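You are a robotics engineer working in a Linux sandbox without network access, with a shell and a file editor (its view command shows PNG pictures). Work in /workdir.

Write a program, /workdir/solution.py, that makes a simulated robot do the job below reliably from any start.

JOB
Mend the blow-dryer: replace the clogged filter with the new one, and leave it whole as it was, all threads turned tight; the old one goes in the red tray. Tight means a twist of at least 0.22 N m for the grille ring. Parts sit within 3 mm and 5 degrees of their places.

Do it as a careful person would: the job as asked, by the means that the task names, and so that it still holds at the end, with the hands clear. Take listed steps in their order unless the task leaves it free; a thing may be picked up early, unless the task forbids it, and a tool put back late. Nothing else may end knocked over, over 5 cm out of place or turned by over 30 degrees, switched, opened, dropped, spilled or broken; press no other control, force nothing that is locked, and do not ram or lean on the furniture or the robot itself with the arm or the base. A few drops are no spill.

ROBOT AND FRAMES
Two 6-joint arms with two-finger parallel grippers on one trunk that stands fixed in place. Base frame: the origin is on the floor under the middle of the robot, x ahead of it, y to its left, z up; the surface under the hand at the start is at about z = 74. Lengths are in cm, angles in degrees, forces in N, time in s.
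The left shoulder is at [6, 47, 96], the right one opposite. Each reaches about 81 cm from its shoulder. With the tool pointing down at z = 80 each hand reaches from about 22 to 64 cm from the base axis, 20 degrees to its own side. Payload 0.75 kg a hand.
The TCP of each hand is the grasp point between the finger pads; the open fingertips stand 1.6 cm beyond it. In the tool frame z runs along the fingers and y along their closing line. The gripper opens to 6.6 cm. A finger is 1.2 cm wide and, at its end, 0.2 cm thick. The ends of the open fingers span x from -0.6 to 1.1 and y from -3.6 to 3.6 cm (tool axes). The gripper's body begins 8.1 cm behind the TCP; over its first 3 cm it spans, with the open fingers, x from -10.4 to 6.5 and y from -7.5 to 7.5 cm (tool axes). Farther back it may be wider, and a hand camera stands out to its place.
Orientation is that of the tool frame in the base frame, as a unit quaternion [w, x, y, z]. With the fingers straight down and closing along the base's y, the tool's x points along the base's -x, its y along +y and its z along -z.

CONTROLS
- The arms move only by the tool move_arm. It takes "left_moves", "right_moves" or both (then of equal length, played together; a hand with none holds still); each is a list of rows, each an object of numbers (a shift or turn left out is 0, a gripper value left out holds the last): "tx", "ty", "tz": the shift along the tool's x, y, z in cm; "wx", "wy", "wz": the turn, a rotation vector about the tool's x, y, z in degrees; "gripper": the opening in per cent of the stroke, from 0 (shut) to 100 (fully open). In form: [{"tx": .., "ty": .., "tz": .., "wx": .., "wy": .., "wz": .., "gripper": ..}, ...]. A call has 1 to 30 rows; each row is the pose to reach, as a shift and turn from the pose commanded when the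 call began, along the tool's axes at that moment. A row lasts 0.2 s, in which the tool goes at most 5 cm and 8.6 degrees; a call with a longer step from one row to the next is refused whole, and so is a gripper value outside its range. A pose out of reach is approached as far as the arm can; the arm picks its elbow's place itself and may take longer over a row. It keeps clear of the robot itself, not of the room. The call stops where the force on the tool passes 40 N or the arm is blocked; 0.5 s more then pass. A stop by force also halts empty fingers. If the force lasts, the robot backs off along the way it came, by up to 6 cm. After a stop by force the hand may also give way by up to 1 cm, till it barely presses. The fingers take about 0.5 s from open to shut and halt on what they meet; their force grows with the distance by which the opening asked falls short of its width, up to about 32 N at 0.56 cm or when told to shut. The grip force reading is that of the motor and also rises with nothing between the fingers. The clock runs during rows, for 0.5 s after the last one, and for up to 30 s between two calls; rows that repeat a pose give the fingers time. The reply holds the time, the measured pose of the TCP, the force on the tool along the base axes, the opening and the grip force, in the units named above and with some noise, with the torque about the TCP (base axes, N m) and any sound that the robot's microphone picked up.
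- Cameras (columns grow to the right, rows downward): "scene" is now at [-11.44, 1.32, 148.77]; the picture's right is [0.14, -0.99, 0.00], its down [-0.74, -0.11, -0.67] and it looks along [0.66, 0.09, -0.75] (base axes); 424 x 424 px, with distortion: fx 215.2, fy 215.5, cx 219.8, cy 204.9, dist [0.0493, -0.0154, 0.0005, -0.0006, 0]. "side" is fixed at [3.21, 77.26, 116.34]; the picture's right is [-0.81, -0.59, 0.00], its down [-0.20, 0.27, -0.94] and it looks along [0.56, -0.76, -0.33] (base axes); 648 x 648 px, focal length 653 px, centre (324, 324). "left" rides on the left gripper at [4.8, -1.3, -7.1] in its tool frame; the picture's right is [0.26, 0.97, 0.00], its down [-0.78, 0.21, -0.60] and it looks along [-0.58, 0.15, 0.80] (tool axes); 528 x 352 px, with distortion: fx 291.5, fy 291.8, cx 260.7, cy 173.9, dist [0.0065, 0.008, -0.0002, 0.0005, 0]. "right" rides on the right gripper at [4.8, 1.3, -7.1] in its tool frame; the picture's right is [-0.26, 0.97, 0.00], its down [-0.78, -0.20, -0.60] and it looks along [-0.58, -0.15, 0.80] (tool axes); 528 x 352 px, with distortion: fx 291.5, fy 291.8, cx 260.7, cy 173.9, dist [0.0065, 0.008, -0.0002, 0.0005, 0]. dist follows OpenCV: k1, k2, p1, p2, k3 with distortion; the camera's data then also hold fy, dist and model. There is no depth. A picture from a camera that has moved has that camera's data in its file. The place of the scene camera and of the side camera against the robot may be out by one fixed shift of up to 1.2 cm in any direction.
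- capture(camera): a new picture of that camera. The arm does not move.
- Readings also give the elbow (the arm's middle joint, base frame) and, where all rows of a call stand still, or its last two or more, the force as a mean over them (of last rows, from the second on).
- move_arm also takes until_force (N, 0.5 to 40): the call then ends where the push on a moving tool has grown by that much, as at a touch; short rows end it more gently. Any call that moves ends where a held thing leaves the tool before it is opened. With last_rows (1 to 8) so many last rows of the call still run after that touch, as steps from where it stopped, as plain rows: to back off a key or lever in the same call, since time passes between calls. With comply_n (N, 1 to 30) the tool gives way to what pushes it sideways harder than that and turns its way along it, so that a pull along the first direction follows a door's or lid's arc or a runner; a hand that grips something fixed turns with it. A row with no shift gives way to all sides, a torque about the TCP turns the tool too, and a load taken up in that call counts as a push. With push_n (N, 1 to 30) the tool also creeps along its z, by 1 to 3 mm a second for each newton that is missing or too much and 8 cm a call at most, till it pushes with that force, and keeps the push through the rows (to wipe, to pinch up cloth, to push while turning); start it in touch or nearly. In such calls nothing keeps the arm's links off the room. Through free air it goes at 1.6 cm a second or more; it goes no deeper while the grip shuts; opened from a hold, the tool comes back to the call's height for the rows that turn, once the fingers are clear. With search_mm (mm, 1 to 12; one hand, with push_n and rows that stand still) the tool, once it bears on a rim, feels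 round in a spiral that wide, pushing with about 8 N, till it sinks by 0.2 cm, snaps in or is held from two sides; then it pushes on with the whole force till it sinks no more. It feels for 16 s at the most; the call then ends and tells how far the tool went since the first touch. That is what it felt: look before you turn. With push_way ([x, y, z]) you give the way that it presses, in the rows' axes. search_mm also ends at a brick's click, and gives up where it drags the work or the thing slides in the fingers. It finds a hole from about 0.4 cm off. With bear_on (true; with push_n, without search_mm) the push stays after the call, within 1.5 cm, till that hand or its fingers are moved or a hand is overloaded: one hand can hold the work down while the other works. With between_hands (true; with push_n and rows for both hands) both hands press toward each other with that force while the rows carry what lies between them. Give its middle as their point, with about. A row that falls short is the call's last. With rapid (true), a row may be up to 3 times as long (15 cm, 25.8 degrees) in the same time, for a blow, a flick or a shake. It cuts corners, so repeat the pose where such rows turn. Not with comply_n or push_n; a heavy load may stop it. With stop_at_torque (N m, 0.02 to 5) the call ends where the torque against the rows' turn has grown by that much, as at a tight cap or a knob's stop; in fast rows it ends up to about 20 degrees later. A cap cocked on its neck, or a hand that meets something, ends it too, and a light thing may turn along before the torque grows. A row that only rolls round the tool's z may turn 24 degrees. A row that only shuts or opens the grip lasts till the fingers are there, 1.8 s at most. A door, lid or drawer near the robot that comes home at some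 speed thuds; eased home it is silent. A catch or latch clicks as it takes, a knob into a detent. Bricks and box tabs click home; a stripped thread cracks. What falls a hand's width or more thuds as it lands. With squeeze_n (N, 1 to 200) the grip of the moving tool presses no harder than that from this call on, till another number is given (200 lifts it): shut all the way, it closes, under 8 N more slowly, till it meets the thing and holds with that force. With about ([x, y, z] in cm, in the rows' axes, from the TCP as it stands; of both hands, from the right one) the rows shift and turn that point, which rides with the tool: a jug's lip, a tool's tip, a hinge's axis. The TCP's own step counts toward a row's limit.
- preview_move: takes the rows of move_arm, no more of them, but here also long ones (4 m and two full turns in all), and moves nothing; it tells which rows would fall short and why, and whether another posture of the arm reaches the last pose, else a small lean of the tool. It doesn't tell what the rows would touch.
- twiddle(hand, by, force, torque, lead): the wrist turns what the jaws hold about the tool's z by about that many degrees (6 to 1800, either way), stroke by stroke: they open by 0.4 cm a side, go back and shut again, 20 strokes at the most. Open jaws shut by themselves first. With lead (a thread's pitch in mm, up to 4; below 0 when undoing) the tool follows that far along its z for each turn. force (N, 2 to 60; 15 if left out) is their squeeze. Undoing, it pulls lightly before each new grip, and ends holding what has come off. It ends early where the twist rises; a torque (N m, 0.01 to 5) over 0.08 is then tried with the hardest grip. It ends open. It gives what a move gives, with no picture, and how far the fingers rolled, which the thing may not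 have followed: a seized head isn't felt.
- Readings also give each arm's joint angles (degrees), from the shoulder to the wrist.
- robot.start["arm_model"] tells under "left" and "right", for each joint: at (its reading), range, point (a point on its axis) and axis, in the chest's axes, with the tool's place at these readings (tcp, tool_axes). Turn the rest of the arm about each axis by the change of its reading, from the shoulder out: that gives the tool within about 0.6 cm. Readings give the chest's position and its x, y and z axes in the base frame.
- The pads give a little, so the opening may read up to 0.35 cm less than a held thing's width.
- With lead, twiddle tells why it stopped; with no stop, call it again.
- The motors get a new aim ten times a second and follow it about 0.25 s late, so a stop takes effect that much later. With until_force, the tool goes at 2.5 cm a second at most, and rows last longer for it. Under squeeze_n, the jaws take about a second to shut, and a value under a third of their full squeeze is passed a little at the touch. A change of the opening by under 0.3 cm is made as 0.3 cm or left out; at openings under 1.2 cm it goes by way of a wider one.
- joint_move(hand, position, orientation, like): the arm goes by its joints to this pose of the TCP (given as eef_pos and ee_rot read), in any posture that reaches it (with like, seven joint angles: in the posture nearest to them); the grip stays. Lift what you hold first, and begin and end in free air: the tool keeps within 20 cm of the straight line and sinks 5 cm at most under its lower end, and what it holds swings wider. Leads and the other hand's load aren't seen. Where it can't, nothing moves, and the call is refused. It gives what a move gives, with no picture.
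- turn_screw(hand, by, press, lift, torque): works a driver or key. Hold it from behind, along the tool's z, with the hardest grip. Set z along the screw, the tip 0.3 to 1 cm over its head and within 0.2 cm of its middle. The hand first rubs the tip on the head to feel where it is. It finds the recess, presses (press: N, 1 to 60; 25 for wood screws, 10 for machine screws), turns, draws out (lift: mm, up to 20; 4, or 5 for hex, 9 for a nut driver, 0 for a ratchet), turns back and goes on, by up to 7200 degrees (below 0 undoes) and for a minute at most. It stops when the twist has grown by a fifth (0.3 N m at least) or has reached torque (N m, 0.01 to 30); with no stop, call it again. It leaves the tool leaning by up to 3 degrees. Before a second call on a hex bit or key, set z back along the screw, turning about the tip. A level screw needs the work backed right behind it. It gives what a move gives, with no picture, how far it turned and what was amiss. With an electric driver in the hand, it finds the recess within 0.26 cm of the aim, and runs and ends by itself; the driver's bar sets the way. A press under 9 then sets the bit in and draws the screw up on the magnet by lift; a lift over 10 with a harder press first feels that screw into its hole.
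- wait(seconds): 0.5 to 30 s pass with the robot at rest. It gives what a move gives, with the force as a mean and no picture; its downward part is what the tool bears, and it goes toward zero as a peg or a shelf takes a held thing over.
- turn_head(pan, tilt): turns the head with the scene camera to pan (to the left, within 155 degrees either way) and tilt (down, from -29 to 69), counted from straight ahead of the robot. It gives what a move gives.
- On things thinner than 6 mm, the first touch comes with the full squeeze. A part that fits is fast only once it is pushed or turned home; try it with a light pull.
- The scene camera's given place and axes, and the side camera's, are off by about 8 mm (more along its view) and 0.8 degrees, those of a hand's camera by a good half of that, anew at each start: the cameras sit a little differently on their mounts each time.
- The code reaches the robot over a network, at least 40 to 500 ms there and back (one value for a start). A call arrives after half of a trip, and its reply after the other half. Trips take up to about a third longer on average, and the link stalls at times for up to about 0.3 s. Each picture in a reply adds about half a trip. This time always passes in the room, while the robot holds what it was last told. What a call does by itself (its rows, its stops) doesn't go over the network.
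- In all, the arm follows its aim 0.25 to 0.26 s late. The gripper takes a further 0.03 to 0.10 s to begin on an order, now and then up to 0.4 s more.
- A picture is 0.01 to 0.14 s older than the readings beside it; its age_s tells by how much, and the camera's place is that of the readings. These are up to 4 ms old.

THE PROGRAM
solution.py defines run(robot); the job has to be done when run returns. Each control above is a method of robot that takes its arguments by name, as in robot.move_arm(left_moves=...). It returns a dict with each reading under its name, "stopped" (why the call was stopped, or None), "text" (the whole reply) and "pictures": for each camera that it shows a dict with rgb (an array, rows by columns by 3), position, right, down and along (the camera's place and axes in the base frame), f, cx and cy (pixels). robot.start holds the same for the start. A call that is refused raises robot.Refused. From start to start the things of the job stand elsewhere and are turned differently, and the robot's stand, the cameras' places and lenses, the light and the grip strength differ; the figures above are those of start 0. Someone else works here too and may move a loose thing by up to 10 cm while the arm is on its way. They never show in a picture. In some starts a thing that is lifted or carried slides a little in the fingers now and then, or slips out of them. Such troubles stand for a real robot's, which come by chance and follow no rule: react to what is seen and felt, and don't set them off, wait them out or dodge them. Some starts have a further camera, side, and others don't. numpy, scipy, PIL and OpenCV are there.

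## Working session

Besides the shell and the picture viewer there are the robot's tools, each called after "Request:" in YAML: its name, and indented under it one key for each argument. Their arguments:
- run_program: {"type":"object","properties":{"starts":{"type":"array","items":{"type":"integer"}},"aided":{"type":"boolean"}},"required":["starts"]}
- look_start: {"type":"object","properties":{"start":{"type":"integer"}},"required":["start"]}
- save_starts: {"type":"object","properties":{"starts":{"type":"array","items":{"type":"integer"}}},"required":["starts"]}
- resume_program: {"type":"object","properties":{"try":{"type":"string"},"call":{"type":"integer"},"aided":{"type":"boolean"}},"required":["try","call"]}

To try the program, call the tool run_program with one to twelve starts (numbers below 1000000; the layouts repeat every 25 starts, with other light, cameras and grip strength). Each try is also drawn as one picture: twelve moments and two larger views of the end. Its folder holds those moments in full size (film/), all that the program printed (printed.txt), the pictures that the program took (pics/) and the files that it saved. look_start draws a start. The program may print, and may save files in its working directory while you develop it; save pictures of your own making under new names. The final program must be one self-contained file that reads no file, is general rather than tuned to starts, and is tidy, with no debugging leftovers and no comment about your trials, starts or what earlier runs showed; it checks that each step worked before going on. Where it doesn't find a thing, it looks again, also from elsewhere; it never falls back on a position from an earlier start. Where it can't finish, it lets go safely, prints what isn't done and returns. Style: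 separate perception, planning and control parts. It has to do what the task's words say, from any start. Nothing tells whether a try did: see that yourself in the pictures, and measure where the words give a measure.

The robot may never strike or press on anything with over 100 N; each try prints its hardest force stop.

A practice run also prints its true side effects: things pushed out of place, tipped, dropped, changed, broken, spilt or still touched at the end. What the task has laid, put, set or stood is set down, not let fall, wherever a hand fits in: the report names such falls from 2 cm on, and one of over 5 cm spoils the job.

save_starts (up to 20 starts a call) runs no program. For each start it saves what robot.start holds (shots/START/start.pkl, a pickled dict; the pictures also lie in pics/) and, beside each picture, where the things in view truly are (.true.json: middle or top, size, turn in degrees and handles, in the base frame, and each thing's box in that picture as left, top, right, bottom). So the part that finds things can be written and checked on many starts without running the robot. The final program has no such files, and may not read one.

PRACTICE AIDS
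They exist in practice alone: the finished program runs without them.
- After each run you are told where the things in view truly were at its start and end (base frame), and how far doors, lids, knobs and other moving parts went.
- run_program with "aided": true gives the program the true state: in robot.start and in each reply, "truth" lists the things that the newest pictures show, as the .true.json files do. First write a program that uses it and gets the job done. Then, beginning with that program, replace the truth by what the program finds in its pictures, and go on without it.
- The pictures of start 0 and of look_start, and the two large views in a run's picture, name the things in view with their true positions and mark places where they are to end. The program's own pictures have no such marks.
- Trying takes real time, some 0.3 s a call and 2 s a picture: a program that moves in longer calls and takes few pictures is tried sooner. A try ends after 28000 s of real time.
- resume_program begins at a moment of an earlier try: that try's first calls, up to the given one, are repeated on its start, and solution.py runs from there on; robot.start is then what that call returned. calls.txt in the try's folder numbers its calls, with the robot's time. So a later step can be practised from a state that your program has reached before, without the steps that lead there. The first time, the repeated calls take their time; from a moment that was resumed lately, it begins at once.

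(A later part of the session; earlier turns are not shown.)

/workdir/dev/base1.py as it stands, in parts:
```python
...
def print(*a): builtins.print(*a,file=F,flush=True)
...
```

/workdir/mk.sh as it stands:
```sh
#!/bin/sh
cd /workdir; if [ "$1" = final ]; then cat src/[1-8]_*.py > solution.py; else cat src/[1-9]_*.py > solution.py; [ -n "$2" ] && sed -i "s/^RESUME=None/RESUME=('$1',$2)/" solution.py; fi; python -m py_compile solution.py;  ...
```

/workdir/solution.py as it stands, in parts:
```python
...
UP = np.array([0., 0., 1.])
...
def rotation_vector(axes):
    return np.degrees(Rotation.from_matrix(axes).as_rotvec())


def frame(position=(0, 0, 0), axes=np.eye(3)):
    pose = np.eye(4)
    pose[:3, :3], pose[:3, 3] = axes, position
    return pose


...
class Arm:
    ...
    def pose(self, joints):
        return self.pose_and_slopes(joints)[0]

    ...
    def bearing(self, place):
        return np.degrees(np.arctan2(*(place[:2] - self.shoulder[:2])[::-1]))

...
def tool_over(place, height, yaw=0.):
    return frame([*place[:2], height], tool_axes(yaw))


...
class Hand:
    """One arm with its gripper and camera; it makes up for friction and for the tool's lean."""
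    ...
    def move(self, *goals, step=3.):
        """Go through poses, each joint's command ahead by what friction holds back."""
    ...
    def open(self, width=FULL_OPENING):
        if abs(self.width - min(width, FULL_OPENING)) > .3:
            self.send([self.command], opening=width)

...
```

View /workdir/tmp/a.png

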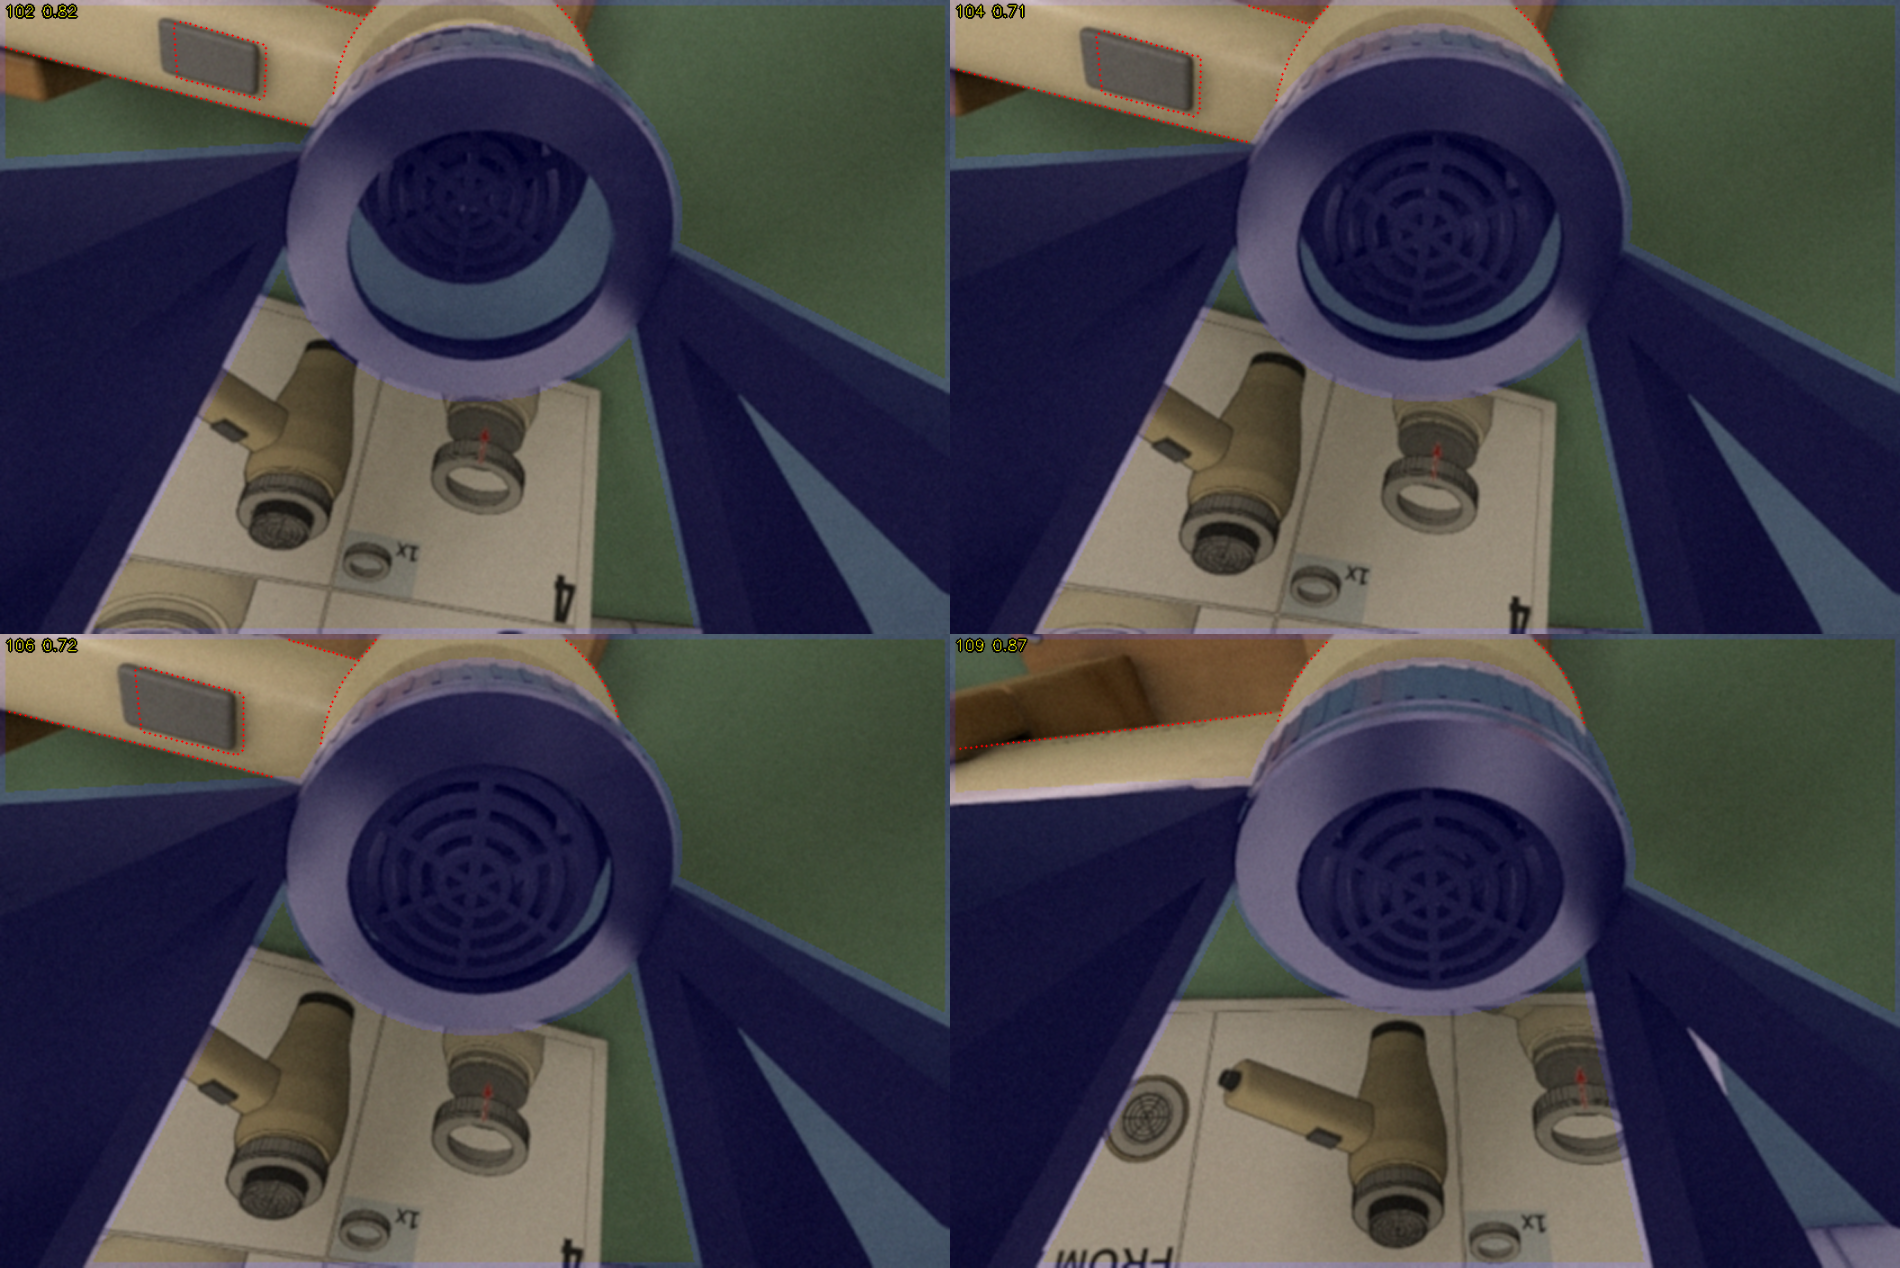

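```bash
cd /workdir && cat src/[1-5]_*.py > solution.py && cat >> solution.py <<'P'
note=lambda *a:None
def run(robot):
    h=Hand(robot,'left')
    h.move(tool_over([32,38],98))
    f=open('reach.txt','w')
    for x,y in [(28,47),(26,47),(24,47),(22,47),(20,47),(18,47),(25.3,42.8),(22,40),(20,38),(22,30),(20,30),(18,30),(24,20),(22,20),(20,20),(18,20),(24,2),(22,2),(20,2),(18,2),(22,56),(18,60)]:
        out=[]
        for yaw in (0,90,-90,170):
            goal=tool_over([x,y],75.9,h.arm.bearing(np.array([x,y]))+yaw)
            rows=[]
            for g in (frame(15*UP)@goal,frame(8*UP)@goal,goal):
                c=inv(h.arm.pose(h.command))@g
                rows.append(dict(zip(('tx','ty','tz','wx','wy','wz'),np.r_[c[:3,3],rotation_vector(c[:3,:3])].tolist())))
            r=robot.preview_move(left_moves=rows)
            print(x,y,yaw,r['text'][:420].replace('\n',' | '),file=f)
P
```

```text
(no output)
```

Request:
run_program:
  starts: [11]
  aided: true

```text
start 11: the program ran to its end; ended at 27 s after 90 calls; force stops 0; side effects: none; picture: runs/021_start11/film.png
truly, at the start (base frame, cm): new filter middle [52.7, 35.5, 75.2], turned -11.0 degrees; black grille middle [53.1, 15.0, 89.1], turned -90.0 degrees; grille ring middle [53.1, 15.0, 88.4], turned -90.0 degrees; scrap top [55.1, -13.0, 74.4], turned -90.0 degrees; cream dryer housing middle [53.1, 9.4, 81.7], turned -90.0 degrees; wood-handled spoon middle [40.1, 11.0, 74.4], turned -82.0 degrees; red tray middle [55.1, -13.0, 75.3], turned -90.0 degrees
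truly, at the end (base frame, cm): new filter middle [52.7, 35.5, 75.2], turned -11.0 degrees; black grille middle [53.1, 15.0, 89.1], turned -90.0 degrees; grille ring middle [53.1, 15.0, 88.4], turned -90.0 degrees; scrap top [55.1, -13.0, 74.4], turned -90.0 degrees; cream dryer housing middle [53.1, 9.4, 81.7], turned -90.0 degrees; wood-handled spoon middle [40.1, 11.0, 74.4], turned -82.0 degrees; red tray middle [55.1, -13.0, 75.3], turned -90.0 degrees
```

```bash
cd /workdir && ./mk.sh; sed 's/the arm would meet the robot.s body/BODY/g; s/short by//g; s/degrees//g' runs/021_start11/reach.txt | cut -c1-170
```

```text
1589 solution.py
28 47 0 every row is in reach
28 47 90 every row is in reach
28 47 -90 every row is in reach
28 47 170 left hand would fall short: row 3 (row 3: BODY;  0.6 cm and 0.0 ; no clear posture reaches the last pose from here; it does with the tool turned by [-15.0, 3.0,
26 47 0 every row is in reach
26 47 90 every row is in reach
26 47 -90 every row is in reach
26 47 170 left hand would fall short: row 3 (row 3: BODY;  4.6 cm and 0.0 ; no clear posture reaches the last pose from here; it does with the tool turned by [-9.0, 12.0,
24 47 0 every row is in reach
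24 47 90 left hand would fall short: row 3 (row 3: BODY;  5.5 cm and 0.0 ; no clear posture reaches the last pose from here; it does with the tool turned by [-11.0, 11.0,
24 47 -90 left hand would fall short: row 3 (row 3: BODY;  5.2 cm and 0.0 ; no clear posture reaches the last pose from here; it does with the tool turned by [0.0, 15.0, 
24 47 170 left hand would fall short: row 3 (row 3: BODY;  6.5 cm and 0.0 ; no clear posture reaches the last pose from here; it does with the tool turned by [-17.0, 25.0
22 47 0 left hand would fall short: row 3 (row 3: BODY;  5.5 cm and 0.0 ; no clear posture reaches the last pose from here; it does with the tool turned by [-11.0, 11.0, 
22 47 90 left hand would fall short: row 2, 3 (row 2: BODY;  2.0 cm and 0.0 ; no clear posture reaches the last pose from here; it does with the tool turned by [0.0, 30.0
22 47 -90 left hand would fall short: row 2, 3 (row 2: BODY;  2.0 cm and 0.0 ; no clear posture reaches the last pose from here; it does with the tool turned by [0.0, 30.
22 47 170 left hand would fall short: row 2, 3 (row 2: BODY;  1.2 cm and 0.0 ; no clear posture reaches the last pose from here)
20 47 0 left hand would fall short: row 3 (row 3: BODY;  8.0 cm and 0.0 ; no clear posture reaches the last pose from here; it does with the tool turned by [0.0, 30.0, 0.
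20 47 90 left hand would fall short: row 2, 3 (row 2: BODY;  6.0 cm and 0.0 ; no clear posture reaches the last pose from here)
20 47 -90 left hand would fall short: row 2, 3 (row 2: BODY;  6.4 cm and 0.0 ; no clear posture reaches the last pose from here)
20 47 170 left hand would fall short: row 2, 3 (row 2: BODY;  2.9 cm and 0.0 ; no clear posture reaches the last pose from here)
18 47 0 left hand would fall short: row 2, 3 (row 2: BODY;  4.7 cm and 0.0 ; no clear posture reaches the last pose from here)
18 47 90 left hand would fall short: row 1, 2, 3 (row 1: BODY;  1.4 cm and 7.0 ; no clear posture reaches the last pose from here)
18 47 -90 left hand would fall short: row 1, 2, 3 (row 1: BODY;  1.4 cm and 7.0 ; no clear posture reaches the last pose from here)
18 47 170 left hand would fall short: row 2, 3 (row 2: BODY;  7.0 cm and 1.0 ; no clear posture reaches the last pose from here)
25.3 42.8 0 every row is in reach
25.3 42.8 90 left hand would fall short: row 3 (row 3: BODY;  0.4 cm and 0.0 ; no clear posture reaches the last pose from here; it does with the tool turned by [-15.0, 3
25.3 42.8 -90 every row is in reach
25.3 42.8 170 left hand would fall short: row 3 (row 3: BODY;  4.9 cm and 0.0 ; no clear posture reaches the last pose from here; it does with the tool turned by [-6.0, 1
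22 40 0 left hand would fall short: row 3 (row 3: BODY;  4.8 cm and 0.0 ; no clear posture reaches the last pose from here; it does with the tool turned by [-5.0, 14.0, 0
22 40 90 left hand would fall short: row 3 (row 3: BODY;  7.8 cm and 0.0 ; no clear posture reaches the last pose from here; it does with the tool turned by [-11.0, 28.0,
22 40 -90 left hand would fall short: row 3 (row 3: BODY;  7.3 cm and 0.0 ; no clear posture reaches the last pose from here; it does with the tool turned by [12.0, 27.0,
22 40 170 left hand would fall short: row 3 (row 3: BODY;  6.7 cm and 0.0 ; no clear posture reaches the last pose from here; it does with the tool turned by [-6.0, 29.0,
20 38 0 left hand would fall short: row 2, 3 (row 2: BODY;  1.5 cm and 0.0 ; no clear posture reaches the last pose from here)
20 38 90 left hand would fall short: row 2, 3 (row 2: BODY;  1.5 cm and 0.0 ; no clear posture reaches the last pose from here)
20 38 -90 left hand would fall short: row 2, 3 (row 2: BODY;  1.5 cm and 0.0 ; no clear posture reaches the last pose from here)
20 38 170 left hand would fall short: row 2, 3 (row 2: BODY;  1.5 cm and 0.0 ; no clear posture reaches the last pose from here)
22 30 0 left hand would fall short: row 3 (row 3: BODY;  6.8 cm and 0.0 ; no clear posture reaches the last pose from here; it does with the tool turned by [-21.0, 22.0, 
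22 30 90 left hand would fall short: row 3 (row 3: BODY;  6.5 cm and 0.0 ; no clear posture reaches the last pose from here; it does with the tool turned by [-21.0, 22.0,
22 30 -90 left hand would fall short: row 3 (row 3: BODY;  6.0 cm and 0.0 ; no clear posture reaches the last pose from here; it does with the tool turned by [22.0, 21.0,
22 30 170 left hand would fall short: row 3 (row 3: BODY;  6.9 cm and 0.0 ; no clear posture reaches the last pose from here; it does with the tool turned by [-16.0, 25.0
20 30 0 left hand would fall short: row 2, 3 (row 2: BODY;  1.5 cm and 0.0 ; no clear posture reaches the last pose from here)
20 30 90 left hand would fall short: row 2, 3 (row 2: BODY;  1.5 cm and 0.0 ; no clear posture reaches the last pose from here)
20 30 -90 left hand would fall short: row 2, 3 (row 2: BODY;  1.5 cm and 0.0 ; no clear posture reaches the last pose from here)
20 30 170 left hand would fall short: row 2, 3 (row 2: BODY;  1.4 cm and 0.0 ; no clear posture reaches the last pose from here)
18 30 0 left hand would fall short: row 2, 3 (row 2: BODY;  1.5 cm and 0.0 ; no clear posture reaches the last pose from here)
18 30 90 left hand would fall short: row 2, 3 (row 2: BODY;  1.5 cm and 0.0 ; no clear posture reaches the last pose from here)
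18 30 -90 left hand would fall short: row 2, 3 (row 2: BODY;  1.5 cm and 0.0 ; no clear posture reaches the last pose from here)
18 30 170 left hand would fall short: row 2, 3 (row 2: BODY;  1.4 cm and 0.0 ; no clear posture reaches the last pose from here)
24 20 0 left hand would fall short: row 3 (row 3: BODY;  3.4 cm and 0.0 ; no clear posture reaches the last pose from here; it does with the tool turned by [-8.0, 12.0, 0
24 20 90 every row is in reach
24 20 -90 every row is in reach
24 20 170 left hand would fall short: row 3 (row 3: BODY;  3.1 cm and 0.0 ; no clear posture reaches the last pose from here; it does with the tool turned by [-14.0, 5.0,
22 20 0 left hand would fall short: row 3 (row 3: BODY;  7.5 cm and 0.0 ; no clear posture reaches the last pose from here; it does with the tool turned by [-15.0, 26.0, 
22 20 90 left hand would fall short: row 3 (row 3: BODY;  4.9 cm and 0.0 ; no clear posture reaches the last pose from here; it does with the tool turned by [-8.0, 13.0, 
22 20 -90 left hand would fall short: row 3 (row 3: BODY;  5.0 cm and 0.0 ; no clear posture reaches the last pose from here; it does with the tool turned by [-8.0, 13.0,
22 20 170 left hand would fall short: row 3 (row 3: BODY;  7.3 cm and 0.0 ; no clear posture reaches the last pose from here; it does with the tool turned by [-11.0, 28.0
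20 20 0 left hand would fall short: row 2, 3 (row 2: BODY;  1.5 cm and 0.0 ; no clear posture reaches the last pose from here)
20 20 90 left hand would fall short: row 2, 3 (row 2: BODY;  1.5 cm and 0.0 ; no clear posture reaches the last pose from here)
20 20 -90 left hand would fall short: row 3 (row 3: BODY;  8.2 cm and 0.0 ; no clear posture reaches the last pose from here; it does with the tool turned by [9.0, 29.0, 
20 20 170 left hand would fall short: row 2, 3 (row 2: BODY;  1.5 cm and 0.0 ; no clear posture reaches the last pose from here)
18 20 0 left hand would fall short: row 2, 3 (row 2: BODY;  1.5 cm and 0.0 ; no clear posture reaches the last pose from here)
18 20 90 left hand would fall short: row 2, 3 (row 2: BODY;  1.5 cm and 0.0 ; no clear posture reaches the last pose from here)
18 20 -90 left hand would fall short: row 2, 3 (row 2: BODY;  1.4 cm and 0.0 ; no clear posture reaches the last pose from here)
18 20 170 left hand would fall short: row 2, 3 (row 2: BODY;  1.5 cm and 0.0 ; no clear posture reaches the last pose from here)
24 2 0 left hand would fall short: row 3 (row 3: BODY;  3.6 cm and 0.0 ; no clear posture reaches the last pose from here; it does with the tool turned by [-6.0, 14.0, 0.
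24 2 90 every row is in reach
24 2 -90 every row is in reach
24 2 170 left hand would fall short: row 3 (row 3: BODY;  2.8 cm and 0.0 ; no clear posture reaches the last pose from here; it does with the tool turned by [-13.0, 8.0, 
22 2 0 left hand would fall short: row 3 (row 3: BODY;  7.9 cm and 0.0 ; no clear posture reaches the last pose from here; it does with the tool turned by [-10.0, 28.0, 0
22 2 90 left hand would fall short: row 3 (row 3: BODY;  3.5 cm and 0.0 ; no clear posture reaches the last pose from here; it does with the tool turned by [-14.0, 6.0, 0
22 2 -90 left hand would fall short: row 3 (row 3: BODY;  3.1 cm and 0.0 ; no clear posture reaches the last pose from here; it does with the tool turned by [14.0, 5.0, 0
22 2 170 left hand would fall short: row 3 (row 3: BODY;  7.6 cm and 0.0 ; no clear posture reaches the last pose from here; it does with the tool turned by [-5.0, 30.0, 
20 2 0 left hand would fall short: row 2, 3 (row 2: BODY;  1.5 cm and 0.0 ; no clear posture reaches the last pose from here)
20 2 90 left hand would fall short: row 3 (row 3: BODY;  8.0 cm and 0.0 ; no clear posture reaches the last pose from here; it does with the tool turned by [-9.0, 29.0, 0
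20 2 -90 left hand would fall short: row 3 (row 3: BODY;  7.2 cm and 0.0 ; no clear posture reaches the last pose from here; it does with the tool turned by [-9.0, 29.0, 
20 2 170 left hand would fall short: row 2, 3 (row 2: BODY;  1.4 cm and 0.0 ; no clear posture reaches the last pose from here)
18 2 0 left hand would fall short: row 2, 3 (row 2: BODY;  1.5 cm and 0.0 ; no clear posture reaches the last pose from here)
18 2 90 left hand would fall short: row 2, 3 (row 2: BODY;  1.5 cm and 0.0 ; no clear posture reaches the last pose from here)
18 2 -90 left hand would fall short: row 2, 3 (row 2: BODY;  1.5 cm and 0.0 ; no clear posture reaches the last pose from here)
18 2 170 left hand would fall short: row 2, 3 (row 2: BODY;  1.4 cm and 0.0 ; no clear posture reaches the last pose from here)
22 56 0 left hand would fall short: row 3 (row 3: BODY;  4.6 cm and 0.0 ; no clear posture reaches the last pose from here; it does with the tool turned by [-7.0, 13.0, 0
22 56 90 left hand would fall short: row 3 (row 3: BODY;  7.0 cm and 0.0 ; no clear posture reaches the last pose from here; it does with the tool turned by [-15.0, 26.0,
22 56 -90 left hand would fall short: row 3 (row 3: BODY;  7.6 cm and 0.0 ; no clear posture reaches the last pose from here; it does with the tool turned by [-15.0, 26.0
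22 56 170 left hand would fall short: row 1, 2, 3 (row 1: joint 6 at its end (1 is at the shoulder);  1.5 cm and 10.0 ; no clear posture reaches the last pose from here; 
18 60 0 left hand would fall short: row 3 (row 3: BODY;  4.4 cm and 0.0 ; no clear posture reaches the last pose from here; it does with the tool turned by [-11.0, 10.0, 
18 60 90 left hand would fall short: row 2, 3 (row 2: BODY;  1.5 cm and 0.0 ; no clear posture reaches the last pose from here)
18 60 -90 left hand would fall short: row 2, 3 (row 2: BODY;  1.5 cm and 0.0 ; no clear posture reaches the last pose from here)
18 60 170 left hand would fall short: row 1, 2, 3 (row 1: joint 6 at its end (1 is at the shoulder);  1.7 cm and 9.0 ; no clear posture reaches the last pose from here; i
```

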